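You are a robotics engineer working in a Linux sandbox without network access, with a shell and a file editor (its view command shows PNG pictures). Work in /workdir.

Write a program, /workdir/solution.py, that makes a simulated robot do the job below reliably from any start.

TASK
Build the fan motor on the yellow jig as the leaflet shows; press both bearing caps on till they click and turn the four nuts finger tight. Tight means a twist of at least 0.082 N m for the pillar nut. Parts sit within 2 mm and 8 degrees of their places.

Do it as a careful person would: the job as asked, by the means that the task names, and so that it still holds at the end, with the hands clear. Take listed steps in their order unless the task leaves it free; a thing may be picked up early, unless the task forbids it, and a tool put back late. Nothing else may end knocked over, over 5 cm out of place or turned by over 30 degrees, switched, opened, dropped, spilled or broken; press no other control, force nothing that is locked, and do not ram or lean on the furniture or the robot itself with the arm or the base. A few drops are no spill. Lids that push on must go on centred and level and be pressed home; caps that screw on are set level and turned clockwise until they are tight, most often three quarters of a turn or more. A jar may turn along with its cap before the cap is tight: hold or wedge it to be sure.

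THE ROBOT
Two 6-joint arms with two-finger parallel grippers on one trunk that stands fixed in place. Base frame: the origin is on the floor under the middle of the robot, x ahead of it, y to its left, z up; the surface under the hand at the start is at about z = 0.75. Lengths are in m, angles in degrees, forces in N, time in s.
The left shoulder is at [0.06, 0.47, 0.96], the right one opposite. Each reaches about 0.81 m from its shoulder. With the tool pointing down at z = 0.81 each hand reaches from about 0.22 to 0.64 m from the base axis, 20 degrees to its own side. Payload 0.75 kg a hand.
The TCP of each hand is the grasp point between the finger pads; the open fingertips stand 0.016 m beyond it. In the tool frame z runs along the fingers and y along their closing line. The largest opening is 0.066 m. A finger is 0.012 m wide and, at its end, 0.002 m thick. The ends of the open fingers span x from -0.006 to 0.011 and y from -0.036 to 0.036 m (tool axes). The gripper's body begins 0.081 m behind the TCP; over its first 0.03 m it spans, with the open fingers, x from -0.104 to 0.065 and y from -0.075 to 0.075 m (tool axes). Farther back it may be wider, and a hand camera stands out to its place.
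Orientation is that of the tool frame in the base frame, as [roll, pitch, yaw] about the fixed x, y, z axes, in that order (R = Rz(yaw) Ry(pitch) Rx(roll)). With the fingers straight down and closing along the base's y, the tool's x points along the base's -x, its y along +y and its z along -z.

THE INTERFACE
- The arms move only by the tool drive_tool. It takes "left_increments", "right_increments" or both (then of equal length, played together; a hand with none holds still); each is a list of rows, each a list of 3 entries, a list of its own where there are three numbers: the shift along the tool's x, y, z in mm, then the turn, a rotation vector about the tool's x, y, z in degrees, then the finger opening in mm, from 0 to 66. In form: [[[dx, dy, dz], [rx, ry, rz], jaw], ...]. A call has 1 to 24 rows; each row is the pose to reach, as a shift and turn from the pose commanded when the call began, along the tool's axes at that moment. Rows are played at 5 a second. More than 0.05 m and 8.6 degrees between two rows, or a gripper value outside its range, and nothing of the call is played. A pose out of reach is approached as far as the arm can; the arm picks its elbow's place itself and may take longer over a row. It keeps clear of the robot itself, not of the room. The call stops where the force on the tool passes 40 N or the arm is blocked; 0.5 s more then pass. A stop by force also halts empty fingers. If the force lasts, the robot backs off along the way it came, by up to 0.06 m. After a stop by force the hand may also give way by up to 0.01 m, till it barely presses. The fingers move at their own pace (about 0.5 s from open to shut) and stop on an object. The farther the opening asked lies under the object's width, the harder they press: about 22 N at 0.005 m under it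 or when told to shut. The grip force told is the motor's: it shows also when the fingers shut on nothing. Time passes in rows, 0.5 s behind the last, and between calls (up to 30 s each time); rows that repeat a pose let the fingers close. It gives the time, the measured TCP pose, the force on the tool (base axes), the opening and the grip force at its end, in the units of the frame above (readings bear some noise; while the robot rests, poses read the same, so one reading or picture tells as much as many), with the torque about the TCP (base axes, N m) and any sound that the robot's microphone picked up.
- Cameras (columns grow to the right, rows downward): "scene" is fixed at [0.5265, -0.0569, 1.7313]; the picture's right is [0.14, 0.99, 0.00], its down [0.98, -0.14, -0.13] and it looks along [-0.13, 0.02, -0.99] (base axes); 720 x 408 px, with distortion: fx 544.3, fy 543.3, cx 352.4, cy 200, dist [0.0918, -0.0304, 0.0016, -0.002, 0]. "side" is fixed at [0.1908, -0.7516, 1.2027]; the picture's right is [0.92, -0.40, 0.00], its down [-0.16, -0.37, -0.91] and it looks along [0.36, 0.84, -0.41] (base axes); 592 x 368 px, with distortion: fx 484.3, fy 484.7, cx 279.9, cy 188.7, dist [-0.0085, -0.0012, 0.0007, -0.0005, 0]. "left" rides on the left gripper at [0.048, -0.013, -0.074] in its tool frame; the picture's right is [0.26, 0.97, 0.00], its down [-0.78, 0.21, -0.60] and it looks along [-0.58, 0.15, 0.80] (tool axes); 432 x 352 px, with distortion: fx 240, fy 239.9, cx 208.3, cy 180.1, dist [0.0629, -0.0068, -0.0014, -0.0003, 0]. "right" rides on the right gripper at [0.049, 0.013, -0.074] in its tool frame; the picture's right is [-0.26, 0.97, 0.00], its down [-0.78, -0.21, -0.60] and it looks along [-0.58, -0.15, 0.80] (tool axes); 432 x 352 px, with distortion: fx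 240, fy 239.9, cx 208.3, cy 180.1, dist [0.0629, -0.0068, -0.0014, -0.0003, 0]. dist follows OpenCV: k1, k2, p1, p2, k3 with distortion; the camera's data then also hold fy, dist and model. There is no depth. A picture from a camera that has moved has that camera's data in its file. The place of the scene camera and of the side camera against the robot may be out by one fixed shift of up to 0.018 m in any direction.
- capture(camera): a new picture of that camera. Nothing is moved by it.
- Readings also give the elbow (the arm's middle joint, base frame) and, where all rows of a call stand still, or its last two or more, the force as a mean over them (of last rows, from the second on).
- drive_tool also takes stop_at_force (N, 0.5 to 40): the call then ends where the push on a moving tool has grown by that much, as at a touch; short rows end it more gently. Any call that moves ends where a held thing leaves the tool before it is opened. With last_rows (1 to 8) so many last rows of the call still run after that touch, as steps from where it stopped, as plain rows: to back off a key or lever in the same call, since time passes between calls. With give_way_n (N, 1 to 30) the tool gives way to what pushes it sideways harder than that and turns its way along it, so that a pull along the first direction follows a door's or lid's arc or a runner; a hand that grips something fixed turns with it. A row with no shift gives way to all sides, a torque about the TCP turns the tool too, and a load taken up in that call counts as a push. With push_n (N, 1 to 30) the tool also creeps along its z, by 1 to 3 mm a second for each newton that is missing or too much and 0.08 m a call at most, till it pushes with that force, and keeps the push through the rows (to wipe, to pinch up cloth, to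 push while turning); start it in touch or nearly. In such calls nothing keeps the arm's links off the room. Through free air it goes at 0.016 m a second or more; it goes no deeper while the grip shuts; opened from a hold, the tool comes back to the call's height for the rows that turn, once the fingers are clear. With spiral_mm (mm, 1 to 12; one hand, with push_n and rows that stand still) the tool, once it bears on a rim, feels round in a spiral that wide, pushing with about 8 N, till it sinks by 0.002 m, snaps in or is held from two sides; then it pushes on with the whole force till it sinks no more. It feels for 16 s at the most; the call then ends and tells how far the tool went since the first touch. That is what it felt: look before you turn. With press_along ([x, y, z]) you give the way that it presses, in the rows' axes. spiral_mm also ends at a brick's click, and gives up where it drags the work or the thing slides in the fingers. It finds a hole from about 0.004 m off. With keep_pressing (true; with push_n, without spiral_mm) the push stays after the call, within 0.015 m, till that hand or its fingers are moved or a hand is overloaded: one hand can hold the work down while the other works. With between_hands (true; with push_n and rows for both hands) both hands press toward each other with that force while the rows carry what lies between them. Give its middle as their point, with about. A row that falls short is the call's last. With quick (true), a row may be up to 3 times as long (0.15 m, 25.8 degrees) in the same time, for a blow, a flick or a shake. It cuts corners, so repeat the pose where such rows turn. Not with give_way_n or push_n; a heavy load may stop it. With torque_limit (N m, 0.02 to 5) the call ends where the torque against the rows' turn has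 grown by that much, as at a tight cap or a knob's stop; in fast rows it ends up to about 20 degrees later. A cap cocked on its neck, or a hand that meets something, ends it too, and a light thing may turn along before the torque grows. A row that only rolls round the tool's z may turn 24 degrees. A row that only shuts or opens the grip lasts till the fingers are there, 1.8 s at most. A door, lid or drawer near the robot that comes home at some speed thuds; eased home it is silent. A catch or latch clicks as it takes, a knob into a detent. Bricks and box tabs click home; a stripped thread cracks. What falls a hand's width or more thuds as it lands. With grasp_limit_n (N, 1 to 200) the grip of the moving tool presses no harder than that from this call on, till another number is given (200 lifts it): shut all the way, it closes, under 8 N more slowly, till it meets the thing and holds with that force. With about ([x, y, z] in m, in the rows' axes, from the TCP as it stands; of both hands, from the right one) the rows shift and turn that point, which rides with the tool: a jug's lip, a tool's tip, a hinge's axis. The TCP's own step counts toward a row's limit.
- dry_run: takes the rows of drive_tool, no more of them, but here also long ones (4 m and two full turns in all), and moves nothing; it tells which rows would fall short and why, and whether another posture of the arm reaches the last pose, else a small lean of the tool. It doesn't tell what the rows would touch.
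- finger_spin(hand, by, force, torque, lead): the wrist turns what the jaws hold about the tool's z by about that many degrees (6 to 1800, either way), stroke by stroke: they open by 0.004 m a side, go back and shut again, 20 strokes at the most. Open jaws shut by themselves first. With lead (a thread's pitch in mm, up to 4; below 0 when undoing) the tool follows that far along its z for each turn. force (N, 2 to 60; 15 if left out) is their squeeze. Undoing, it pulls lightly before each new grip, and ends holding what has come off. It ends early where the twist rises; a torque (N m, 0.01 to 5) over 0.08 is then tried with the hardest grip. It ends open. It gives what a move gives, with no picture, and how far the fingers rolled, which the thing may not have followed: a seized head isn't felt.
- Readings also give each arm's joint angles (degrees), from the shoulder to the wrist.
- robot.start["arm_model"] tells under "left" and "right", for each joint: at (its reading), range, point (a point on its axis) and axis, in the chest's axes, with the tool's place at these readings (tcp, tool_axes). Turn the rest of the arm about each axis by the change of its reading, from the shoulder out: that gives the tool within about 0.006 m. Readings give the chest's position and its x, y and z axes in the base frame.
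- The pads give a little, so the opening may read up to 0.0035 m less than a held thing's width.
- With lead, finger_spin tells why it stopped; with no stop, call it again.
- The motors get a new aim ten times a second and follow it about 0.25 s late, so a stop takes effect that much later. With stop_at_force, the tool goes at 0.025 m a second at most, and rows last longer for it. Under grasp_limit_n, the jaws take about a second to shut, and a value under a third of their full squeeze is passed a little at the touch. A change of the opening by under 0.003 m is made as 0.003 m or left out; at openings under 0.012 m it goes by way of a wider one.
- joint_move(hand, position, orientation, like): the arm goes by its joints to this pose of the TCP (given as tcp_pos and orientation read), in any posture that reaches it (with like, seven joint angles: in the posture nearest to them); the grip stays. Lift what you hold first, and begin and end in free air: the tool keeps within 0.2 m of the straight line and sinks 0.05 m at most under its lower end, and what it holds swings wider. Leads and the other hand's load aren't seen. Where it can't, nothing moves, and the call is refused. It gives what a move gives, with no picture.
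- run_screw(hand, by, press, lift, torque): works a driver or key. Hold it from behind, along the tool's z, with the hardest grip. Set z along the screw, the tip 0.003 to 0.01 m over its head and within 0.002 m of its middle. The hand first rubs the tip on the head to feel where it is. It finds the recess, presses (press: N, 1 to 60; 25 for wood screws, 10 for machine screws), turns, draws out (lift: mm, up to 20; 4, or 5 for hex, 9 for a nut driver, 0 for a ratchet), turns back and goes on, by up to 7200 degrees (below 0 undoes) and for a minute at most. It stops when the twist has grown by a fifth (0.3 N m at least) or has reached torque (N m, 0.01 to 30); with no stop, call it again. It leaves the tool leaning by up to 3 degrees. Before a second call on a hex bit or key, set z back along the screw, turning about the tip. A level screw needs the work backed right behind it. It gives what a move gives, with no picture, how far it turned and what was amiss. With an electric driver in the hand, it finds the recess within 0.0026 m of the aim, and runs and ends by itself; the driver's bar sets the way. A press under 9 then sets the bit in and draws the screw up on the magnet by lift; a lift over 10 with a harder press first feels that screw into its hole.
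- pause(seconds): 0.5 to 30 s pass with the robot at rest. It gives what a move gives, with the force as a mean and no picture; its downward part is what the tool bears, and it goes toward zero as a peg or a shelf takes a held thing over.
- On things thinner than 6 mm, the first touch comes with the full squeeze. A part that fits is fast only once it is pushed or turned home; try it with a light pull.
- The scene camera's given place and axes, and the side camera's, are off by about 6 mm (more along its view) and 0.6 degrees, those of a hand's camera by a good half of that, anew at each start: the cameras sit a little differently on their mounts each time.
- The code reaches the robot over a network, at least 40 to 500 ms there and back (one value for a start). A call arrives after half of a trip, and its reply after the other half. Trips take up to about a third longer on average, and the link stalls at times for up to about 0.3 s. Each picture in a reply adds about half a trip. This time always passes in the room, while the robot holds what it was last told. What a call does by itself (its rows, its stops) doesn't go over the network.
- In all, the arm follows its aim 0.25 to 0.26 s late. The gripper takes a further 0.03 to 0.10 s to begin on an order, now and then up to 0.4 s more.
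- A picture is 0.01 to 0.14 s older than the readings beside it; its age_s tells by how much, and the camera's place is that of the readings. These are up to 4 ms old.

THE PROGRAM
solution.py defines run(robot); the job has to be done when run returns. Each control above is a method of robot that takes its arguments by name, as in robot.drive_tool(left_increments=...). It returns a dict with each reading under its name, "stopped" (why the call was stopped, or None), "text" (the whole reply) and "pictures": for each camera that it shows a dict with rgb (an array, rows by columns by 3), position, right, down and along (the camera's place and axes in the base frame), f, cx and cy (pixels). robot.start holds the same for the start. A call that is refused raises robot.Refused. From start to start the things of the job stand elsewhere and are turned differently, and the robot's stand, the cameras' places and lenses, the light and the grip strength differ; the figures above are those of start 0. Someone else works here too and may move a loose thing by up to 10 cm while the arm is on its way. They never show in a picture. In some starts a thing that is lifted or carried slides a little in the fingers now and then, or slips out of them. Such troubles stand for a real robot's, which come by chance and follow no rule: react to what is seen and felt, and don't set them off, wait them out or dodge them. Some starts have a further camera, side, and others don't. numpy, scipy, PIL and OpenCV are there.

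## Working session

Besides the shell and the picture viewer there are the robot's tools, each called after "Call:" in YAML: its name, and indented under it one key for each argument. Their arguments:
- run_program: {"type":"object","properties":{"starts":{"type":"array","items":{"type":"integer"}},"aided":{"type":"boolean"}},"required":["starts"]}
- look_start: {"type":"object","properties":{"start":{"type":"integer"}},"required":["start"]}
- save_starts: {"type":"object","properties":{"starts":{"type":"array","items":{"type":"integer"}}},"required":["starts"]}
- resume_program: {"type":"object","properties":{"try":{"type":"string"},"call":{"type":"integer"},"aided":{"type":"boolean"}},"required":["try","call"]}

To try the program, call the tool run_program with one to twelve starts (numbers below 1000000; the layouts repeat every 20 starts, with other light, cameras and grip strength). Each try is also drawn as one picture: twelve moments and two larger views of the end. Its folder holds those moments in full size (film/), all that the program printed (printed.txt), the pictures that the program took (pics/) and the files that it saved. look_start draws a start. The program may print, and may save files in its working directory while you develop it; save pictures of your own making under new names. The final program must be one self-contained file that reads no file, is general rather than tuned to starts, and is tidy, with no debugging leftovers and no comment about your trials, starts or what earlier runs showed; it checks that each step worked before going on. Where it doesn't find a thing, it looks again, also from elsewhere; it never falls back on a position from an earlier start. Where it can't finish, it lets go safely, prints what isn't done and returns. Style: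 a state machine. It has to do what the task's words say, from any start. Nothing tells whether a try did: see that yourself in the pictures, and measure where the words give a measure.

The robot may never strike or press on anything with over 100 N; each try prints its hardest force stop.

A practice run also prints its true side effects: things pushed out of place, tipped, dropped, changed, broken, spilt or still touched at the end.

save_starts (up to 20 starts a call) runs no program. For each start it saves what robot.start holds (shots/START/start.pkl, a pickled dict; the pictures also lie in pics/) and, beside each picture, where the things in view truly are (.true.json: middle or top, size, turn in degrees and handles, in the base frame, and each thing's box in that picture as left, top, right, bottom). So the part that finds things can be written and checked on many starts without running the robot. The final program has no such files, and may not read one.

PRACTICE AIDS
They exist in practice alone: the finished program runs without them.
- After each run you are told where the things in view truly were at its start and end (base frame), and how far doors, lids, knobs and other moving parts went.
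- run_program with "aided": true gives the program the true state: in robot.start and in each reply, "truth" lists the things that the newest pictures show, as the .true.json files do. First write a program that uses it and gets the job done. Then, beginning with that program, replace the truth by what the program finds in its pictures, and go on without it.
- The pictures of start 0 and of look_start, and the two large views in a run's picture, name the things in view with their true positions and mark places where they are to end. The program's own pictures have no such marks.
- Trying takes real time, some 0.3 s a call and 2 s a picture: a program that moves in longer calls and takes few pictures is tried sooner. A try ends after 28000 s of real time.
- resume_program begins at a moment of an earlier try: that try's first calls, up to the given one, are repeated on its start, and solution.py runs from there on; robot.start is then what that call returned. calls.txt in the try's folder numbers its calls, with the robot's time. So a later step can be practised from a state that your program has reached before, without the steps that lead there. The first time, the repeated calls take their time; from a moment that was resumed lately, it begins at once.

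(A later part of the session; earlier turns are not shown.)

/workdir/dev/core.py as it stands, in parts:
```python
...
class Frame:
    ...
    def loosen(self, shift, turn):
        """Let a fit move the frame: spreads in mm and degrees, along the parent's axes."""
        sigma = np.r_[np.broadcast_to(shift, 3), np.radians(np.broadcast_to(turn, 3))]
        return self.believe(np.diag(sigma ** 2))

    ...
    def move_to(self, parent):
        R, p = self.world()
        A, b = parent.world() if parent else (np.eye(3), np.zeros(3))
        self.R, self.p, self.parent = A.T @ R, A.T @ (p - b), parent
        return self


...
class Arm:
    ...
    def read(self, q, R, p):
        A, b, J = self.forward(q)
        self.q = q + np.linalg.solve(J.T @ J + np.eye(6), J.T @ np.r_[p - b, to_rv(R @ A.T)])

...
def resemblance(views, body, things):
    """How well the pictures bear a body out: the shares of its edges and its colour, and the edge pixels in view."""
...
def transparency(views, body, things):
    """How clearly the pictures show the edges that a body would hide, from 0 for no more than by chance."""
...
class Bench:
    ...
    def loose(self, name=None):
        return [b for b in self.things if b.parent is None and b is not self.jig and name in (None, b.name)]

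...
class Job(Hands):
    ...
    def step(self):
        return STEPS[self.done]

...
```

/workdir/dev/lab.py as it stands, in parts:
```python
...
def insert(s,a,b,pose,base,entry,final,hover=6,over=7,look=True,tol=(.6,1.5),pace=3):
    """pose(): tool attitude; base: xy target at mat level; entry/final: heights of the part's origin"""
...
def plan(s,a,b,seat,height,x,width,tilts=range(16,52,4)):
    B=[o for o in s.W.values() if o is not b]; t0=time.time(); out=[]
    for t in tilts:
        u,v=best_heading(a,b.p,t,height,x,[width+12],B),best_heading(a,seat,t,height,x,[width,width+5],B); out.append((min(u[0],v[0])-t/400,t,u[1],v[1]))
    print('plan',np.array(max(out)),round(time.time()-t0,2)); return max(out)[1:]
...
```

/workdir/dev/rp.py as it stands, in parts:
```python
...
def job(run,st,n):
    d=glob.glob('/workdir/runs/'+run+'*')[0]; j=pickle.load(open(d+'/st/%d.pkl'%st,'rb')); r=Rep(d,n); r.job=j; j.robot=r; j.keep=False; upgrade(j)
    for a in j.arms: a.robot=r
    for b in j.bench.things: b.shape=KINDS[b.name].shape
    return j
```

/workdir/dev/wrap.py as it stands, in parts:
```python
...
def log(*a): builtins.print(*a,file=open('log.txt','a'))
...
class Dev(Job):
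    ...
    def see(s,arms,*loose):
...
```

```bash
cd /workdir && cat > dev/absent2.py <<'E'
import sys; sys.path.insert(0,'/workdir/dev')
from rp import *
import collections
W.log=lambda *a:None
D=collections.defaultdict(list); P=collections.defaultdict(list)
def one(j,part,n,spread):
    st=j.step; b=j.bench; j.robot.n=n
    seat, square = j.seat(st.rest), KINDS[st.name].period == 90
    part.R, part.p, part.parent = b.jig.R.copy(), seat.copy(), None
    part.loosen(*spread * np.array([[1, 1, 3.3], [2, 2, 1.7]] if square else [[1, 1, 1.7], [2, 2, .01]]))
    views = j.see(j.arms, part); off=part.p-seat
    e,c,k=resemblance(views,part,b.things); t=transparency(views,part,b.things)
    return e+min(c,.15)-t,e,c,t,off[2]
for run in sys.argv[1:]:
    d=glob.glob('/workdir/runs/'+run+'*')[0]
    if 'REFUSED' in open(d+'/trace.txt').read(): continue
    for l in open(d+'/log.txt'):
        m=re.match(r'(\d+) t=\d+ CHECK (\d+)',l)
        if not m or int(m.group(2))>14: continue
        try:
            n=int(m.group(1)); j=job(run,n,n); j.__class__=Job; part=j.plan.part
            P[j.done,j.step.name].append(one(j,part,n,1.2)); part.move_to(j.bench.jig)
            j.done+=1; st=j.step; b=j.bench
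            if st.name=='nut' or not b.loose(st.name): continue
            x=b.loose(st.name)[0]
            D[j.done,st.name].append(one(j,x,n,1.2)+one(j,x,n,2.5))
        except (KeyError,AssertionError): pass
for k in sorted(P):
    print(k,'in ',*['%.2f'%v[0] for v in sorted(P[k])[:4]],'| out',*['%.2f(c%.2f z%.0f)/%.2f(z%.0f)'%(v[0],v[2],v[4],v[5],v[9]) for v in sorted(D[k])[::-1][:4]])
E
time python3 dev/absent2.py 057_start15{4,5,6,7,8,9} 057_start16{0,1,2,3,4}
```

```text
(0, 'rear bell') in  0.88 0.89 0.90 0.91 | out
(1, 'bush') in  0.72 0.75 0.77 0.77 | out 0.36(c0.01 z-2)/0.32(z-4) 0.31(c0.01 z-2)/0.42(z-1) 0.30(c0.02 z-2)/0.55(z-2) 0.30(c0.03 z-2)/0.60(z-5)
(2, 'felt') in  1.02 1.03 1.03 1.03 | out 0.42(c0.00 z-2)/0.37(z-2) 0.38(c0.00 z-1)/0.36(z-3) 0.35(c0.00 z-0)/0.38(z-1) 0.33(c0.00 z-2)/0.33(z-2)
(3, 'cap') in  0.80 0.82 0.84 0.84 | out 0.02(c0.24 z-1)/0.29(z-6) 0.02(c0.26 z-2)/0.22(z-6) 0.01(c0.33 z-2)/0.26(z-5) -0.01(c0.27 z0)/0.19(z-6)
(4, 'stator') in  0.81 0.85 0.85 0.89 | out 0.13(c0.03 z-14)/0.59(z-19) 0.08(c0.01 z-9)/0.66(z-19) 0.01(c0.02 z-14)/0.45(z-19) -0.01(c0.03 z-15)/0.45(z-19)
(5, 'armature') in  0.59 0.63 0.67 0.68 | out 0.28(c0.13 z1)/0.18(z2) 0.23(c0.15 z1)/0.23(z1) 0.21(c0.07 z2)/0.20(z2) 0.21(c0.08 z1)/0.33(z3)
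(6, 'spacer') in  0.81 0.85 0.86 0.87 | out 0.31(c0.53 z-0)/0.68(z-5) 0.29(c0.13 z0)/0.30(z1) 0.20(c0.05 z-1)/0.14(z-2) 0.19(c0.10 z-1)/0.36(z-1)
(7, 'front bell') in  0.84 0.88 0.88 0.88 | out 0.05(c0.20 z-0)/0.42(z-20) 0.03(c0.14 z1)/0.54(z-20) 0.01(c0.22 z-0)/0.34(z-20) 0.01(c0.22 z0)/0.67(z-20)
(8, 'bush') in  0.69 0.72 0.74 0.76 | out 0.08(c0.03 z1)/0.05(z-5) 0.04(c0.02 z-0)/0.35(z-7) -0.01(c0.04 z-1)/0.25(z-5) -0.02(c0.03 z-1)/0.32(z-7)
(9, 'felt') in  0.60 0.64 0.68 0.69 | out 0.17(c0.19 z-2)/0.19(z-2) 0.15(c0.18 z-2)/0.13(z-2) 0.14(c0.15 z-2)/0.60(z-8) 0.12(c0.20 z-2)/0.14(z-3)
(10, 'cap') in  0.70 0.72 0.73 0.73 | out 0.25(c0.47 z-2)/0.25(z-2) 0.18(c0.51 z-2)/0.18(z-2) 0.18(c0.46 z2)/0.20(z2) 0.12(c0.57 z-1)/0.14(z-1)
(11, 'washer') in  0.57 0.71 0.71 0.74 | out 0.42(c0.00 z-2)/0.26(z-0) 0.36(c0.00 z-2)/0.41(z-2) 0.36(c0.00 z-0)/0.39(z-1) 0.30(c0.00 z-2)/0.33(z-2)
(12, 'washer') in  0.70 0.72 0.75 0.77 | out 0.36(c0.04 z0)/0.41(z0) 0.34(c0.00 z-1)/0.27(z-1) 0.33(c0.00 z-1)/0.33(z-1) 0.32(c0.00 z-1)/0.14(z-1)
(13, 'washer') in  0.66 0.68 0.76 0.78 | out 0.49(c0.00 z-2)/0.46(z-2) 0.38(c0.00 z-0)/0.43(z-0) 0.38(c0.00 z-1)/0.42(z-1) 0.38(c0.00 z-2)/0.45(z-2)
(14, 'washer') in  0.68 0.68 0.74 0.74 | out 0.36(c0.00 z-1)/0.44(z-2) 0.35(c0.00 z-1)/0.36(z-1) 0.29(c0.00 z-1)/0.31(z-1) 0.28(c0.00 z-0)/0.29(z0)
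real	2m40.142s
user	2m40.317s
sys	0m1.765s
```

```bash
cd /workdir && cat build.py; cat src/a_geo.py; sed -n '70,$p' src/e_plan.py
```

```text
import glob,sys
src='\n\n'.join(open(f).read().strip('\n')+'\n' for f in sorted(glob.glob('/workdir/src/*.py')))
open('/workdir/dev/core.py','w').write(src)
if len(sys.argv)>1: open('/workdir/solution.py','w').write(src)
"""Build the fan motor on the yellow jig.

The hands' cameras find the jig and the parts by fitting models of them to the edges in the pictures; the same fits
correct the arms' readings. A state machine then takes the leaflet's steps in turn: it picks the part, centres it over
its guide under the other hand's camera, lowers it and checks its seat; it presses each cap till it clicks, and turns
each nut down till it withstands the twist. Lengths are in mm and angles in degrees.
"""
from contextlib import suppress
from enum import Enum, auto
from itertools import product
from typing import NamedTuple

import cv2
import numpy as np
from scipy.spatial import ConvexHull, cKDTree
from scipy.spatial.transform import Rotation as Rot


# ---- Geometry ----

UP = np.array([0., 0., 1.])


def unit(v):
    return v / np.maximum(np.linalg.norm(v, axis=-1, keepdims=True), 1e-12)


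def rv(v):
    """The rotation matrix of a rotation vector in degrees."""
    return cv2.Rodrigues(np.radians(np.asarray(v, float)))[0]


def to_rv(R):
    return Rot.from_matrix(R).as_rotvec(degrees=True)


def Ry(a):
    c, s = np.cos(np.radians(a)), np.sin(np.radians(a))
    return np.array([[c, 0, s], [0, 1, 0], [-s, 0, c]])


def Rz(a):
    c, s = np.cos(np.radians(a)), np.sin(np.radians(a))
    return np.array([[c, -s, 0], [s, c, 0], [0, 0, 1]])


def wrap(a, period=360):
    return (a + period / 2) % period - period / 2


def bearing(v):
    return np.degrees(np.arctan2(v[1], v[0]))


def slant(R):
    """How many degrees a frame's z leans from the vertical."""
    return np.degrees(np.arccos(np.clip(R[2, 2], -1, 1)))


def attitude(heading, tilt):
    """The tool's axes with its closing line level and its fingers pointing down and, by tilt, along heading."""
    return Rz(heading) @ Ry(180 - tilt)


def corners(k):
    return [(k, k), (-k, k), (-k, -k), (k, -k)]

def best_heading(arm, step, point, yaw, tilt, gaps, bodies, ups):
    """The best of the headings from which an arm can hold a part at a point, with its score."""
    ahead, period = bearing(point - arm.shoulder), KINDS[step.name].period
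    headings = ahead + wrap(yaw + np.arange(0, 360, period or 5) - ahead)
    hands = [hand_skin(min(gap, OPEN)) for gap in gaps]
    liked = 0 if period == 90 else ahead
    return max((rate_grasp(arm, step, point, h, tilt, hands, bodies, ups) - abs(h - liked) / 400, h)
               for h in headings if abs(h - ahead) < 75)


def rate_turns(arm, step, point, tilt, bodies):
    """Headings round a nut, 5 degrees apart, and how good each is for an arm."""
    hands = [hand_skin(gap) for gap in (step.width - 1, step.width + 8)]
    headings = bearing(point - arm.shoulder) + np.arange(-80, 81, 5)
    return headings, [rate_grasp(arm, step, point, h, tilt, hands, bodies, (-1, 6)) for h in headings]


def best_start(arm, step, point, tilt, bodies):
    """The best heading from which an arm can give a nut its first turn, with its score."""
    (headings, rates), n = rate_turns(arm, step, point, tilt, bodies), LEAST_TURN // 5
    return max((min(rates[k - n:k + 1]) + rates[k] / 10, headings[k]) for k in range(n, len(rates)))


def first_turn(arm, step, point, tilt, heading, bodies):
    """How far an arm turns a nut from a heading before it first lets go."""
    headings, rates = rate_turns(arm, step, point, tilt, bodies)
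    blocked = headings[(headings < heading - LEAST_TURN - 2.5) & (np.array(rates) < .3)]
    return min(heading - blocked.max(initial=headings[0]) - 5, 60)


def widest_stroke(arm, step, point, tilt, bodies):
    """The widest clockwise sweep of headings over which an arm can turn a nut: its span and its first heading.
    Since the shutting fingers square the nut, more than a whole number of flats gains nothing."""
    best, span = (0, 0), -5
    for heading, rate in zip(*rate_turns(arm, step, point, tilt, bodies)):
        span = span + 5 if rate > .3 else -5
        best = max(best, (span, heading))
    span = min(best[0], 120 if best[0] >= 120 else 60)
    return span, best[1] - (best[0] - span) / 2


def upright(part, heading, yaw):
    """The tool's axes that hold a part upright, at about this heading and, if the part is square, at this yaw."""
    up = part.R[:, 2]
    y = unit(np.array([0, 1., 0]) - up * up[1])
    R = Rz(heading) @ np.array([np.cross(y, up), y, up])
    return Rz(wrap(yaw - bearing(R @ part.R[:, 0]), 90)) @ R if KINDS[part.name].period == 90 else R


def vantage(arm, point, heading, tilt, height=235):
    """The pose from which a hand's camera, at this height over a point, sees it clear of the fingers."""
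    R = attitude(heading, tilt)
    ray = R @ arm.mount.R @ [0, -.3, 1]
    return R, point + ray * height / ray[2] - R @ arm.mount.p


def lookout(arm, parts, worker, bodies, margin):
    """A pose from which a hand's camera sees some parts from the side while the other hand goes through its poses."""
    X = np.concatenate([patch_points(part) for part in parts])
    X[:, 2] += max(0, parts[0].shape.slabs[:, 6].min() - KINDS[parts[0].name].patch[2])
    point, eye, (A, b) = X.mean(0), arm.mount.p, worker[0]
    across = unit((point - A @ eye - b)[:2])
    choices = []
    for heading, tilt, away, dip in product(bearing(point - arm.shoulder) + np.arange(-50, 51, 10),
                                            (15, 25, 35, 45, 55), (140, 160, 185, 220), (0, 12, 22)):
        R = attitude(heading, tilt)
        ray = R @ arm.mount.R @ [0, -np.sin(np.radians(dip)), np.cos(np.radians(dip))]
        choices.append((away / 60 + 2 * abs(unit(ray[:2]) @ across) + abs(ray[2] + .5) * 2 + dip / 60,
                        R, point - ray * away - R @ eye))
    best, screens = (np.inf, None, None), bodies + fingers(Frame(A, b), 2 * KINDS[parts[0].name].radius)
    for cost, R, p in sorted(choices, key=lambda c: c[0]):
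        if (cost < best[0] and ease(arm.joints(R, p)) > .2 and all(apart((R, p), pose) > margin for pose in worker)
                and clearance(R, p, OPEN_HAND.data, bodies) > 20):
            hidden = 1 - unhidden(X, R @ eye + p, screens + fingers(Frame(R, p), OPEN)).mean()
            best = min(best, (cost + 3 * hidden, R, p), key=lambda c: c[0])
    return best[1:] if best[1] is not None else None
```

```bash
cd /workdir && cat src/f_map.py
```

```text
# ---- Finding the things on the bench ----

TABLE_HEIGHT, TRAY_HEIGHT = 750., 8.
FAINT_SIGN, CLEAR_SIGN = .22, .42
CELL = 2.
GRID = np.stack(np.meshgrid(np.arange(220, 760, CELL), np.arange(-520, 520, CELL), indexing='ij'), -1)


def tints(view):
    """Each pixel's colour against the mat's, which is the commonest blue of the first picture of a camera."""
    if not hasattr(view, 'tint'):
        c = np.log(view.img + 8) @ np.float32([[1 / 3, 1, -.5], [1 / 3, 0, 1], [1 / 3, -1, -.5]])
        owner = getattr(view, 'arm', view)
        if not hasattr(owner, 'mat_colour'):
            owner.mat_colour = np.median(c[c[..., 1] < np.percentile(c[..., 1], 2) + .15], axis=0)
        view.tint = c - owner.mat_colour
    return view.tint


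def likeness(view, colour):
    """How near each pixel is to a colour, from 0 to 1."""
    if colour not in view.likenesses:
        d = (tints(view) - np.float32(colour)) / np.float32([.45, .14 + .16 * colour[1], .04 + .03 * colour[1]])
        view.likenesses[colour] = np.exp(-.5 * (d * d).sum(2))
    return view.likenesses[colour]


def from_above(view, image, z):
    """A picture as it would lie on the grid at this height; 0 where the camera doesn't see."""
    C = view.local(np.dstack([GRID, np.full(GRID.shape[:2], z)]))
    return view.sample(image, view.pixels(C)) * (C[..., 2] > 30)


def ring_mean(plan, r0, r1):
    n = int(r1 / CELL) + 1
    r = np.hypot(*np.mgrid[-n:n + 1, -n:n + 1]) * CELL
    kernel = np.clip(np.minimum(r - r0, r1 - r) / CELL + .8, 0, 1)
    return cv2.filter2D(plan, -1, kernel / kernel.sum())


def peaks(score, radius, least, most):
    """The places of the highest maxima of a score on the grid."""
    size = 2 * int(radius / CELL) + 1
    cells = np.argwhere((score == cv2.dilate(score, np.ones((size, size)))) & (score > least))
    return [GRID[i, j] for i, j in sorted(cells, key=lambda c: -score[c[0], c[1]])[:most]]


def guess_jig(view):
    """Roughly where a view shows a yellow block with blue around it."""
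    z, jig = TABLE_HEIGHT + TRAY_HEIGHT, KINDS['jig']
    yellow = ring_mean(from_above(view, likeness(view, jig.colour), z + JIG_TOP / 3), 0, 50)
    blue = ring_mean(from_above(view, likeness(view, (0, 0, 0)), z), 70, 100)
    return [np.r_[xy, z] for xy in peaks(yellow * np.minimum(blue * 4, 1), 60, .2, 1)]


def patch_points(body):
    r0, r1, z = KINDS[body.name].patch
    R, p = body.world()
    r, a = np.meshgrid(np.sqrt(np.linspace(r0 ** 2, r1 ** 2, 4)), np.arange(16) * np.pi / 8)
    return np.c_[(r * np.cos(a)).ravel(), (r * np.sin(a)).ravel(), np.full(r.size, z)] @ R.T + p


def resemblance(views, body, things):
    """How well the pictures bear a body out: the shares of its edges and its colour, and the edge pixels in view."""
    others = [b for b in things if b is not body]
    edges, colour, X = np.zeros(2), [], patch_points(body)
    for view in views:
        share, length = Edges(view, [body], others).seek(1.5).agreement()
        edges += share * length, length
        uv = view.project(X)
        uv = uv[view.inside(uv) & view.clear(X, others)]
        if len(uv):
            colour += list(view.sample(likeness(view, KINDS[body.name].colour), uv))
    return edges[0] / max(edges[1], 1), np.mean(colour) if colour else 0., edges[1]


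def transparency(views, body, things):
    """How clearly the pictures show the edges that a body would hide, from 0 for no more than by chance."""
    others, seen = [b for b in things if b is not body], np.zeros(2)
    for view in views:
        e = Edges(view, others).seek(1.5)
        behind = ~unhidden(e.points(), view.frame.world()[1], [body])
        seen += e.weight[behind & (np.abs(e.misses()) < .9)].sum(), e.share[behind].sum()
    return max(seen[0] - .25 * seen[1], 0) / max(seen[1], 33)


def credit(views, body, things):
    """From 0 to 1: how sure it is that the pictures show this body."""
    edges, colour, length = resemblance(views, body, things)
    return edges * min(colour / .4, 1) ** .7 * min(length / 50, 1)


def stand_loose(body, shift):
    """Let a fit slide and turn a part on its floor."""
    return body.loosen((shift, shift, .01), (.01, .01, 3 * shift if KINDS[body.name].period else .01))


def try_out(view, name, p, things, shift, lean=.01):
    """The body of a kind, near a place and turned any way, that fits a view best."""
    period, bodies = KINDS[name].period, []
    for yaw in np.arange(0, period or 1, 22.5):
        body = make(name, p, Rz(yaw)).loosen(shift, (lean, lean, 10 if period else .01))
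        search([(view, [body])], body, things, tries=80 if lean < 1 else 400)
        found = fit([(view, [body])], [body], things, spans=(2.5, 1.5))[0]
        bodies.append((np.prod(found.agreement()) / (found.agreement()[1] + 30), body))
    return max(bodies, key=lambda b: b[0])[1].fix()


def make(name, p, R=None):
    return Body(KINDS[name].shape, R, p, name=name)


class Bench:
    """What is known of the mat, the jig and the parts."""

    def __init__(self, p):
        self.jig = Body(KINDS['jig'].shape, p=p, name='jig')
        self.things, self.stands, self.inspected = [self.jig], [], []
        self.mat = Frame(p=p)
        self.mat_half = np.zeros(2)

    def outline(self, views):
        """Find the mat's rectangle: the blue that reaches the jig."""
        z = self.jig.p[2]
        blue = np.any([from_above(v, likeness(v, (0, 0, 0)), z) > .45 for v in views], axis=0)
        labels = cv2.connectedComponents(cv2.morphologyEx(np.uint8(blue), cv2.MORPH_OPEN, np.ones((4, 4))))[1]
        near = np.bincount(labels[np.linalg.norm(GRID - self.jig.p[:2], axis=2) < 110])
        mat = np.isin(labels, 1 + np.nonzero(near[1:] > 60)[0])
        if mat.any():
            centre, size, turn = cv2.minAreaRect(np.float32(GRID[mat]))
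            self.mat = Frame(Rz(wrap(turn, 90)), (*centre, z))
            self.mat_half = np.roll(size, int(round((turn - wrap(turn, 90)) / 90))) / 2

    def off_mat(self, xy):
        """How far these places lie outside the mat; below 0 on it."""
        return (np.abs((xy - self.mat.p[:2]) @ self.mat.R[:2, :2]) - self.mat_half).max(-1)

    def floor(self, xy):
        return self.jig.p[2] - TRAY_HEIGHT * (self.off_mat(xy) > 0)

    def anchor(self, views, jigs):
        """Fix the jig between the places where the hands' views have it, and the views against it."""
        self.jig.p = np.r_[np.mean([jig.p[:2] for jig in jigs], axis=0), self.jig.p[2]]
        self.jig.R = Rz(wrap(bearing(jigs[0].R[:, 0]), 90))
        for view, jig in zip(views, jigs):
            turn = self.jig.R @ Rz(90 * round((bearing(jig.R[:, 0]) - bearing(self.jig.R[:, 0])) / 90)) @ jig.R.T
            view.tool.R, view.tool.p = turn @ view.tool.R, turn @ (view.tool.p - jig.p) + self.jig.p
        self.jig.loosen((40, 40, 5), (.01, .01, 20))
        fit([(view, [self.jig]) for view in views], [self.jig] + [view.tool for view in views], spans=(3, 3, 2, 1.5))
        self.jig.fix()

    def built(self):
        return [b for b in self.things if self.jig in b.chain()]

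    def loose(self, name=None):
        return [b for b in self.things if b.parent is None and b is not self.jig and name in (None, b.name)]

    def obstacles(self, but=None):
        return [b for b in self.built() + self.loose() + self.stands if b is not but]

    def shaken(self):
        """The jig, freed for a fit as far as work on it may have moved it."""
        return self.jig.loosen((1.2, 1.2, .01), (.01, .01, 1.5))

    def drop(self, body):
        self.things = [b for b in self.things if b is not body]

    def forget(self, views, least):
        """Drop the loose parts that aren't where these views should show them."""
        for body in self.loose():
            if resemblance(views, body, self.things)[2] > 40 and credit(views, body, self.things) < least:
                self.drop(body)

    def notice_gaps(self, views):
        """Drop the loose parts in whose place these views show the bare mat."""
        for body, view in product(self.loose(), views):
            X = patch_points(body)
            if body in self.things and view.inside(view.project(X)).all() and view.local(X)[:, 2].min() > 30:
                bare = view.sample(likeness(view, (0, 0, 0)), view.project(X))
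                if np.mean(bare > .5) > .7 and resemblance([view], body, self.things)[0] < .3:
                    print(f'a {body.name} has been moved')
                    self.drop(body)

    def missing(self):
        return [name for name, kind in KINDS.items() if sum(b.name == name for b in self.things) < kind.count]

    def berths(self, name, astray):
        """Where a part may be: its floor, the height of its underside, and the region of the grid.
        One that has gone astray may stand anywhere on the mat, on the table or on a large thing."""
        z, off = self.jig.p[2], self.off_mat(GRID)
        floors = [(z, off < 0)] * bool(KINDS[name].stand)
        floors.append((z - TRAY_HEIGHT, (off > 12) & (GRID[..., 0] < self.mat.p[0] + 40)))
        for body in self.things:
            if KINDS[body.name].period == 90 and KINDS[name].period != 90:
                (R, p), slab = body.world(), body.shape.slabs[0]
                floors.append((p[2] + slab[6], np.abs((GRID - p[:2]) @ R[:2, :2]).max(2) < slab[2]))
        others = [(floor, floor + FOOT.get(name, 0), region) for floor, region in floors]
        return [(z, z + KINDS[name].stand, off < 0)] + (others if astray and name != 'armature' else [])

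    def hints(self, view, name, floor, z, region):
        """The vacant places where a view shows the colour of a kind."""
        kind = KINDS[name]
        r0, r1, height = kind.patch
        plan = from_above(view, likeness(view, kind.colour), z + height)
        score = ring_mean(plan, r0, r1) - .7 * ring_mean(plan, kind.radius + 4, kind.radius + 10)
        score = cv2.GaussianBlur(score, (0, 0), 1.2) * region
        places = [np.r_[xy, z] for xy in peaks(score, kind.radius * 1.5, .1, 14)]
        return [p for p in places if self.vacant(view, make(name, p), floor)][:kind.count + 2]

    def discover(self, views, names, astray=False, least=CLEAR_SIGN):
        """Add the parts of these kinds that some views show and that aren't known yet.
        At a place that has been inspected before, only a clear sign counts."""
        guesses = []
        for name in names:
            for berth in self.berths(name, astray):
                sure = []
                for view in views:
                    for hint in self.hints(view, name, *berth):
                        if any(np.linalg.norm(p - hint) < 12 for p in sure):
                            continue
                        body = try_out(view, name, hint, self.things, (4.5, 4.5, .01))
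                        if credit([view], body, self.things) > FAINT_SIGN:
                            fit([(v, [body]) for v in views], [stand_loose(body, 3)], self.things, spans=(2.5, 1.5))
                            guesses.append((credit(views, body.fix(), self.things), body, view, berth[0]))
                            sure += [body.p] if guesses[-1][0] > .55 else []
        for score, body, view, floor in sorted(guesses, key=lambda g: -g[0]):
            needed = CLEAR_SIGN if any(np.linalg.norm(body.p - p) < 15 for p in self.inspected) else least
            if score > needed and body.name in self.missing() and self.vacant(view, body, floor):
                self.things.append(body)
                if body.name == 'armature':
                    self.stands.append(Body(ARMATURE_BLOCK, p=np.r_[body.p[:2], floor]))

    def vacant(self, view, body, floor):
        """Whether nothing that is known accounts for the place where a view shows this body over a floor."""
        X = patch_points(body)
        rays = X - view.frame.world()[1]
        behind = X + rays * (np.maximum(X[:, 2:] - floor - .5, 0) / np.maximum(-rays[:, 2:], 20))
        return view.clear(behind, self.things).mean() > .6 and view.inside(view.project(X)).mean() > .6

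    def adjust(self, views):
        """Fit the loose parts and some views together."""
        bodies = [stand_loose(b, 3) for b in self.loose()]
        fit([(v, self.things) for v in views], bodies + [v.tool for v in views], spans=(3, 2.5, 2, 1.5))
        for b in bodies:
            b.fix()

    def complete(self, views, astray=False):
        """Look for the missing parts, the large ones first. In the end a faint sign will do for one gone astray."""
        for size, least in ((10, CLEAR_SIGN), (0, CLEAR_SIGN), (0, FAINT_SIGN if astray else CLEAR_SIGN)):
            self.discover(views, [name for name in self.missing() if KINDS[name].radius > size], astray, least)
```

```bash
cd /workdir && cat src/b_vis.py
```

```text
# ---- Models of solids, and fitting them to the edges in pictures ----

class Frame:
    """A rigid frame (mm). It may ride on a parent; with a prior, a fit may move it."""

    def __init__(self, R=None, p=(0, 0, 0), parent=None):
        self.R = np.eye(3) if R is None else np.array(R, float)
        self.p = np.array(p, float)
        self.parent = parent
        self.prior = None
        self.cov = None

    def world(self):
        if self.parent is None:
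            return self.R, self.p
        R, p = self.parent.world()
        return R @ self.R, R @ self.p + p

    def chain(self):
        return [self] + (self.parent.chain() if self.parent else [])

    def loosen(self, shift, turn):
        """Let a fit move the frame: spreads in mm and degrees, along the parent's axes."""
        sigma = np.r_[np.broadcast_to(shift, 3), np.radians(np.broadcast_to(turn, 3))]
        return self.believe(np.diag(sigma ** 2))

    def believe(self, cov):
        self.prior = (self.R.copy(), self.p.copy(), np.linalg.inv(cov))
        return self

    def fix(self):
        self.prior = None
        return self

    def nudge(self, d):
        self.p = self.p + d[:3]
        self.R = Rot.from_rotvec(d[3:]).as_matrix() @ self.R

    def offset(self):
        R, p, _ = self.prior
        return np.r_[self.p - p, Rot.from_matrix(self.R @ R.T).as_rotvec()]

    def move_to(self, parent):
        R, p = self.world()
        A, b = parent.world() if parent else (np.eye(3), np.zeros(3))
        self.R, self.p, self.parent = A.T @ R, A.T @ (p - b), parent
        return self


class Shape:
    """What a camera can see of a solid: its rims, the outlines of its round walls, and what it hides."""

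    def __init__(self, step=1.5):
        self.step = step
        self.points, self.tangents = np.zeros((0, 3)), np.zeros((0, 3))
        self.walls, self.slabs = np.zeros((0, 5)), np.zeros((0, 7))
        self.hulls = []

    def _count(self, length):
        return max(2, int(round(length / self.step)))

    def line(self, a, b, n=None):
        a, b = np.array(a, float), np.array(b, float)
        n = n or self._count(np.linalg.norm(b - a))
        t = (np.arange(n)[:, None] + .5) / n
        self.points = np.r_[self.points, a + t * (b - a)]
        self.tangents = np.r_[self.tangents, np.tile((b - a) / n, (n, 1))]
        return self

    def ring(self, r, z, at=(0, 0), arc=(0, 360)):
        span = np.radians(arc[1] - arc[0])
        n = self._count(r * span)
        a = np.radians(arc[0]) + span * (np.arange(n) + .5) / n
        c, s = np.cos(a), np.sin(a)
        self.points = np.r_[self.points, np.c_[at[0] + r * c, at[1] + r * s, z + 0 * a]]
        self.tangents = np.r_[self.tangents, np.c_[-s, c, 0 * a] * r * span / n]
        return self

    def square(self, half, corner, z):
        k = half - corner
        for turn in (0, 90, 180, 270):
            A = Rz(turn)
            self.line(A @ [half, -k, z], A @ [half, k, z])
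            if corner > 1:
                self.ring(corner, z, (A @ [k, k, 0])[:2], (turn, turn + 90))
        return self

    def wall(self, r, z0, z1, at=(0, 0)):
        n = self._count(z1 - z0)
        z = z0 + (z1 - z0) * (np.arange(n) + .5) / n
        self.walls = np.r_[self.walls, [[at[0], at[1], h, r, (z1 - z0) / n] for h in z]]
        return self

    def slab(self, half, z0, z1, corner=None, hole=0., at=(0, 0)):
        self.slabs = np.r_[self.slabs, [[at[0], at[1], half, half if corner is None else corner, hole, z0, z1]]]
        return self

    def tube(self, r, z0, z1, hole=0., at=(0, 0)):
        self.ring(r, z0, at).ring(r, z1, at).wall(r, z0, z1, at).slab(r, z0, z1, hole=hole, at=at)
        return self.ring(hole, z1, at) if hole else self

    def block(self, half, corner, z0, z1, hole=0.):
        self.square(half, corner, z1).slab(half, z0, z1, corner, hole).square(half, corner, z0)
        for at in corners(half - corner):
            self.wall(corner, z0, z1, at)
        return self

    def hull(self, points):
        self.hulls.append(np.unique(ConvexHull(points).equations.round(6), axis=0))
        return self

    def edges(self, eye):
        """Edge points and tangents, with the walls' outlines as seen from the eye."""
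        w = self.walls
        if not len(w):
            return self.points, self.tangents
        d = eye[:2] - w[:, :2]
        a = np.arctan2(d[:, 1], d[:, 0])
        b = np.arccos(np.minimum(w[:, 3] / np.maximum(np.hypot(*d.T), 1e-6), 1))
        a, w = np.r_[a + b, a - b], np.r_[w, w]
        P = w[:, :3] + w[:, 3:4] * np.c_[np.cos(a), np.sin(a), 0 * a]
        return np.r_[self.points, P], np.r_[self.tangents, w[:, 4:5] * UP]

    def hides(self, P, eye):
        """Which of these points the solid hides from the eye."""
        D = eye - P
        D[np.abs(D) < 1e-6] = 1e-6
        hidden = np.zeros(len(P), bool)
        if len(self.slabs):
            s = self.slabs[:, None, :]
            ta, tb = (s[..., 5] + .15 - P[:, 2]) / D[:, 2], (s[..., 6] - .15 - P[:, 2]) / D[:, 2]
            ox, oy = P[:, 0] - s[..., 0], P[:, 1] - s[..., 1]
            dd = D[:, 0] ** 2 + D[:, 1] ** 2
            mid = -(ox * D[:, 0] + oy * D[:, 1]) / dd
            outer = (s[..., 2] - s[..., 3]) * 1.4143 + s[..., 3]
            chord = np.sqrt(np.maximum(mid ** 2 + (outer ** 2 - ox ** 2 - oy ** 2) / dd, 0))
            t0 = np.maximum(np.maximum(np.minimum(ta, tb), mid - chord), 0)
            t1 = np.minimum(np.minimum(np.maximum(ta, tb), mid + chord), 1)
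            k, i = np.nonzero(t1 > t0)
            t = t0[k, i, None] + (t1 - t0)[k, i, None] * np.linspace(0, 1, 11)
            x, y = ox[k, i, None] + t * D[i, :1], oy[k, i, None] + t * D[i, 1:2]
            half, corner, hole = self.slabs[k, 2:5].T[..., None]
            qx, qy = np.abs(x) - half + corner, np.abs(y) - half + corner
            depth = corner - np.hypot(np.maximum(qx, 0), np.maximum(qy, 0)) - np.minimum(np.maximum(qx, qy), 0)
            hidden[i[((depth > .12) & ((np.hypot(x, y) > hole + .12) | (hole == 0))).any(1)]] = True
        for planes in self.hulls:
            out, rate = P @ planes[:, :3].T + planes[:, 3], D @ planes[:, :3].T
            t = -out / np.where(np.abs(rate) < 1e-9, 1e-9, rate)
            hidden |= np.where(rate < 0, t, 0).max(1, initial=0) < np.where(rate >= 0, t, 1).min(1, initial=1)
        return hidden

    def distance(self, P):
        """How far each of these points lies outside the solid's slabs."""
        s = self.slabs[:, None, :]
        x, y = P[:, 0] - s[..., 0], P[:, 1] - s[..., 1]
        qx, qy = np.abs(x) - s[..., 2] + s[..., 3], np.abs(y) - s[..., 2] + s[..., 3]
        out = np.hypot(np.maximum(qx, 0), np.maximum(qy, 0)) + np.minimum(np.maximum(qx, qy), 0) - s[..., 3]
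        out = np.maximum(out, np.where(s[..., 4] > 0, s[..., 4] - np.hypot(x, y), -99))
        over = np.maximum(s[..., 5] - P[:, 2], P[:, 2] - s[..., 6])
        distances = np.hypot(np.maximum(out, 0), np.maximum(over, 0)) + np.minimum(np.maximum(out, over), 0)
        return distances.min(0, initial=99)


class Body(Frame):
    """A shape at a place."""

    def __init__(self, shape, R=None, p=(0, 0, 0), parent=None, name=''):
        super().__init__(R, p, parent)
        self.shape, self.name = shape, name


def camera_axes(pic):
    u, _, v = np.linalg.svd(np.c_[pic['right'], pic['down'], pic['along']])
    return u @ v


def unhidden(X, eye, bodies):
    """Which of these points none of the bodies hides from the eye."""
    seen = np.ones(len(X), bool)
    for b in bodies:
        R, p = b.world()
        if seen.any():
            seen[seen] = ~b.shape.hides((X[seen] - p) @ R, (eye - p) @ R)
    return seen


class View:
    """A picture, its lens and the frame of its camera."""

    def __init__(self, pic, frame, screens=()):
        self.rgb = pic['rgb']
        self.frame, self.screens, self.likenesses = frame, list(screens), {}
        self.focal = np.array([pic['f'], pic.get('fy', pic['f'])])
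        self.centre = np.array([pic['cx'], pic['cy']])
        self.dist = np.array(pic.get('dist', np.zeros(5)), float)
        self.size = np.array(self.rgb.shape[1::-1])
        img = cv2.GaussianBlur(self.rgb.astype(np.float32), (0, 0), .6)
        self.img = img
        level = cv2.GaussianBlur(img.mean(2), (0, 0), 2.)[..., None] + 25
        slopes = []
        for dx, dy in ((1, 0), (0, 1)):
            g = cv2.Scharr(img, cv2.CV_32F, dx, dy) / 32
            shade = (g * img).sum(2, keepdims=True) / ((img * img).sum(2, keepdims=True) + 1) * img
            slopes.append((shade + 2.5 * (g - shade)) / level)
        self.gx, self.gy = slopes

    def local(self, X):
        R, p = self.frame.world()
        return (X - p) @ R

    def pixels(self, C):
        xy = C[..., :2] / np.maximum(C[..., 2:], 1e-3)
        xy = np.clip(xy, -2, 2)
        x, y = xy[..., 0], xy[..., 1]
        k1, k2, p1, p2, k3 = self.dist
        r2 = x * x + y * y
        rr = np.minimum(r2, 1.6)
        k = 1 + rr * (k1 + rr * (k2 + rr * k3))
        return np.stack([x * k + 2 * p1 * x * y + p2 * (r2 + 2 * x * x),
                         y * k + p1 * (r2 + 2 * y * y) + 2 * p2 * x * y], -1) * self.focal + self.centre

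    def project(self, X):
        return self.pixels(self.local(np.asarray(X, float)))

    def inside(self, uv, margin=2):
        return ((uv > margin) & (uv < self.size - 1 - margin)).all(-1)

    @staticmethod
    def sample(img, uv):
        flat = np.ascontiguousarray(uv, np.float32).reshape(-1, uv.shape[-2] if uv.ndim > 2 else 1, 2)
        out = [cv2.remap(img, flat[k:k + 30000], None, cv2.INTER_LINEAR) for k in range(0, len(flat), 30000)]
        return np.concatenate(out).reshape(uv.shape[:-1] + img.shape[2:])

    def strength(self, uv, n):
        """How clear an edge with normal n is at these pixels."""
        gx, gy = self.sample(self.gx, uv), self.sample(self.gy, uv)
        nx, ny = n[..., :1].astype(np.float32), n[..., 1:].astype(np.float32)
        across, along = gx * nx + gy * ny, gy * nx - gx * ny
        return np.sqrt((across * across).sum(-1)) - .8 * np.sqrt((along * along).sum(-1))

    def clear(self, X, bodies):
        return unhidden(X, self.frame.world()[1], list(bodies) + [s for s in self.screens if s not in bodies])


class Edges:
    """The edge points of some bodies that a view shows, and where the picture has them."""

    def __init__(self, view, bodies, others=()):
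        self.view, self.bodies = view, bodies
        eye = view.frame.world()[1]
        P, X, T, who = [], [], [], []
        for k, b in enumerate(bodies):
            R, p = b.world()
            a, t = b.shape.edges((eye - p) @ R)
            P.append(a), X.append(a @ R.T + p), T.append(t @ R.T), who.append(np.full(len(a), k))
        P, X, T, who = map(np.concatenate, (P, X, T, who))
        C = view.local(X)
        uv = view.pixels(C)
        keep = (C[:, 2] > 15) & view.inside(uv, 3)
        keep[keep] = view.clear(X[keep], list(bodies) + [b for b in others if b not in bodies])
        self.P, self.who, self.uv = P[keep], who[keep], uv[keep]
        t = view.project(X[keep] + T[keep] * .5) - view.project(X[keep] - T[keep] * .5)
        self.share = np.minimum(np.linalg.norm(t, axis=1) / 3, 1.3)
        self.normal = unit(t) @ [[0, 1], [-1, 0]]
        self.target, self.weight = self.uv, np.zeros(len(self.uv))

    def seek(self, span):
        """Look along each normal, up to span pixels, for the edge."""
        if not len(self.uv):
            return self
        s = np.arange(-np.ceil(span) - .5, np.ceil(span) + 1, .5)
        at = self.uv[:, None] + s[:, None] * self.normal[:, None]
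        m = self.view.strength(at, self.normal[:, None])
        a, b, c = m[:, :-2], m[:, 1:-1], m[:, 2:]
        clarity = np.maximum(b, 0) ** 2 / (b * b + .05 ** 2)
        score = np.where((b >= a) & (b > c), clarity * np.sqrt(np.abs(b)) * np.exp(-(s[1:-1] / span) ** 2 * 1.5), 0)
        k, i = score.argmax(1), np.arange(len(m))
        fine = .25 * (a[i, k] - c[i, k]) / np.minimum(a[i, k] - 2 * b[i, k] + c[i, k], -1e-9)
        self.target = self.uv + (s[1:-1][k] + np.clip(fine, -.3, .3))[:, None] * self.normal
        self.weight = np.where(score[i, k] > 0, clarity[i, k], 0) * self.share
        return self

    def points(self):
        X = np.empty_like(self.P)
        for k, b in enumerate(self.bodies):
            R, p = b.world()
            X[self.who == k] = self.P[self.who == k] @ R.T + p
        return X

    def misses(self, X=None):
        return ((self.view.project(self.points() if X is None else X) - self.target) * self.normal).sum(1)

    def signs(self, frame):
        """1 where a frame carries the edge point, -1 where it carries the camera, 0 where both or neither."""
        return np.array([frame in b.chain() for b in self.bodies], float)[self.who] - (frame in self.view.frame.chain())

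    def rows(self, free):
        """The misses in pixels and their slopes against the free frames."""
        X = self.points()
        C = self.view.local(X)
        n = self.normal * self.view.focal / C[:, 2:]
        g = np.c_[n, -(n * C[:, :2]).sum(1) / C[:, 2]] @ self.view.frame.world()[0].T
        J = np.zeros((len(X), 6 * len(free)))
        for j, f in enumerate(free):
            sign = self.signs(f)
            i = np.nonzero(sign)[0]
            A = f.parent.world()[0] if f.parent else np.eye(3)
            J[i, 6 * j:6 * j + 6] = sign[i, None] * np.c_[g[i] @ A, np.cross(X[i] - f.world()[1], g[i]) @ A]
        return self.misses(X), J

    def agreement(self):
        """The share of the expected edges that the picture shows, and their length in pixels."""
        total = self.share.sum()
        return self.weight[np.abs(self.misses()) < .9].sum() / max(total, 1e-6), 3 * total


def fit(sightings, free, others=(), spans=(5, 3, 2, 1.5)):
    """Move the free frames till the bodies' edges lie on those in the pictures. sightings: (view, bodies)."""
    for span in spans:
        found = [Edges(view, bodies, others).seek(span) for view, bodies in sightings]
        for scale in (span * .6, span * .4, span * .3):
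            H, g = np.zeros((6 * len(free),) * 2), np.zeros(6 * len(free))
            for e in found:
                r, J = e.rows(free)
                w = e.weight / (1 + (r / scale) ** 2) ** 2 / max(scale, .8) ** 2
                H += J.T @ (J * w[:, None])
                g += J.T @ (w * r)
            for j, f in enumerate(free):
                k = slice(6 * j, 6 * j + 6)
                H[k, k] += f.prior[2]
                g[k] += f.prior[2] @ f.offset()
            cov = np.linalg.inv(H)
            step = -cov @ g
            for j, f in enumerate(free):
                k = slice(6 * j, 6 * j + 6)
                f.nudge(step[k])
                f.cov = cov[k, k]
    return found


BINS = 8


def nearest_edges(view):
    """For each direction of an edge's normal and each pixel: the nearest pixel with such an edge."""
    if not hasattr(view, 'nearest'):
        xx, yy, xy = (view.gx ** 2).sum(2), (view.gy ** 2).sum(2), (view.gx * view.gy).sum(2)
        angle = .5 * np.arctan2(2 * xy, xx - yy)
        size = np.sqrt(np.hypot(xx - yy, 2 * xy)) * 4000
        ridge = cv2.Canny((size * np.cos(angle)).astype(np.int16), (size * np.sin(angle)).astype(np.int16),
                          110, 200, L2gradient=True) > 0
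        view.nearest = np.zeros((BINS, *angle.shape, 2), np.int16)
        for k in range(BINS):
            on = ridge & (np.abs(np.cos(angle - k * np.pi / BINS)) > np.cos(.85 * np.pi / BINS))
            on[0, 0] = True
            label = cv2.distanceTransformWithLabels((~on).astype(np.uint8), cv2.DIST_L2, 3,
                                                    labelType=cv2.DIST_LABEL_PIXEL)[1]
            view.nearest[k] = np.argwhere(on)[:, ::-1][label - 1]
    return view.nearest


def search(sightings, frame, others=(), tries=200):
    """Try many poses of a frame within its prior, draw each toward the pictures' edges and keep the best."""
    sets = []
    for view, bodies in sightings:
        e = Edges(view, bodies, others)
        sign = e.signs(frame)
        share = e.share * (sign != 0)
        if share.sum() > 3:
            i = np.unique(np.searchsorted(np.cumsum(share), np.linspace(.001, .999, 320) * share.sum()))
            bins = np.round(np.arctan2(*e.normal[i].T[::-1]) / np.pi * BINS).astype(int) % BINS
            slopes = e.rows([frame])[1]
            sets.append((view, e.points()[i], sign[i[0]], slopes[i], e.normal[i], bins, share.sum() / len(i)))
    info, now, origin = frame.prior[2], frame.offset(), frame.world()[1]
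    axes = frame.parent.world()[0] if frame.parent else np.eye(3)
    D = np.random.default_rng(0).standard_normal((tries, 6)) @ np.linalg.cholesky(np.linalg.inv(info)).T - now
    D[0] = 0
    for scale in (14, 10, 7, 5, 4, 4, 3, 2.5, 2, 1.5, 1.5) if sets else ():
        H, g = np.tile(info, (len(D), 1, 1)), (D + now) @ info
        score = -.5 * (g * (D + now)).sum(1)
        shift, turn = D[:, None, :3] @ axes.T, Rot.from_rotvec(D[:, 3:] @ axes.T).as_matrix()
        for view, X, sign, J, normal, bins, share in sets:
            moved = (X - origin) @ turn.transpose(0, 2, 1) + shift if sign > 0 else (X - origin - shift) @ turn
            at = view.project(moved + origin)
            x, y = np.moveaxis(np.clip(np.round(at), 0, view.size - 1).astype(int), 2, 0)
            miss = at - nearest_edges(view)[bins, y, x]
            near = share / (1 + (miss ** 2).sum(2) / scale ** 2) ** 2
            H += (near @ (J[:, :, None] * J[:, None]).reshape(-1, 36)).reshape(-1, 6, 6) / scale ** 2
            g += (near * (miss * normal).sum(2)) @ J / scale ** 2
            score += near.sum(1)
        D -= np.linalg.solve(H, g[..., None])[..., 0]
        if scale <= 4:
            D = D[np.argsort(-score)[:len(D) // 2 + 1]]
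    frame.nudge(D[0])
```

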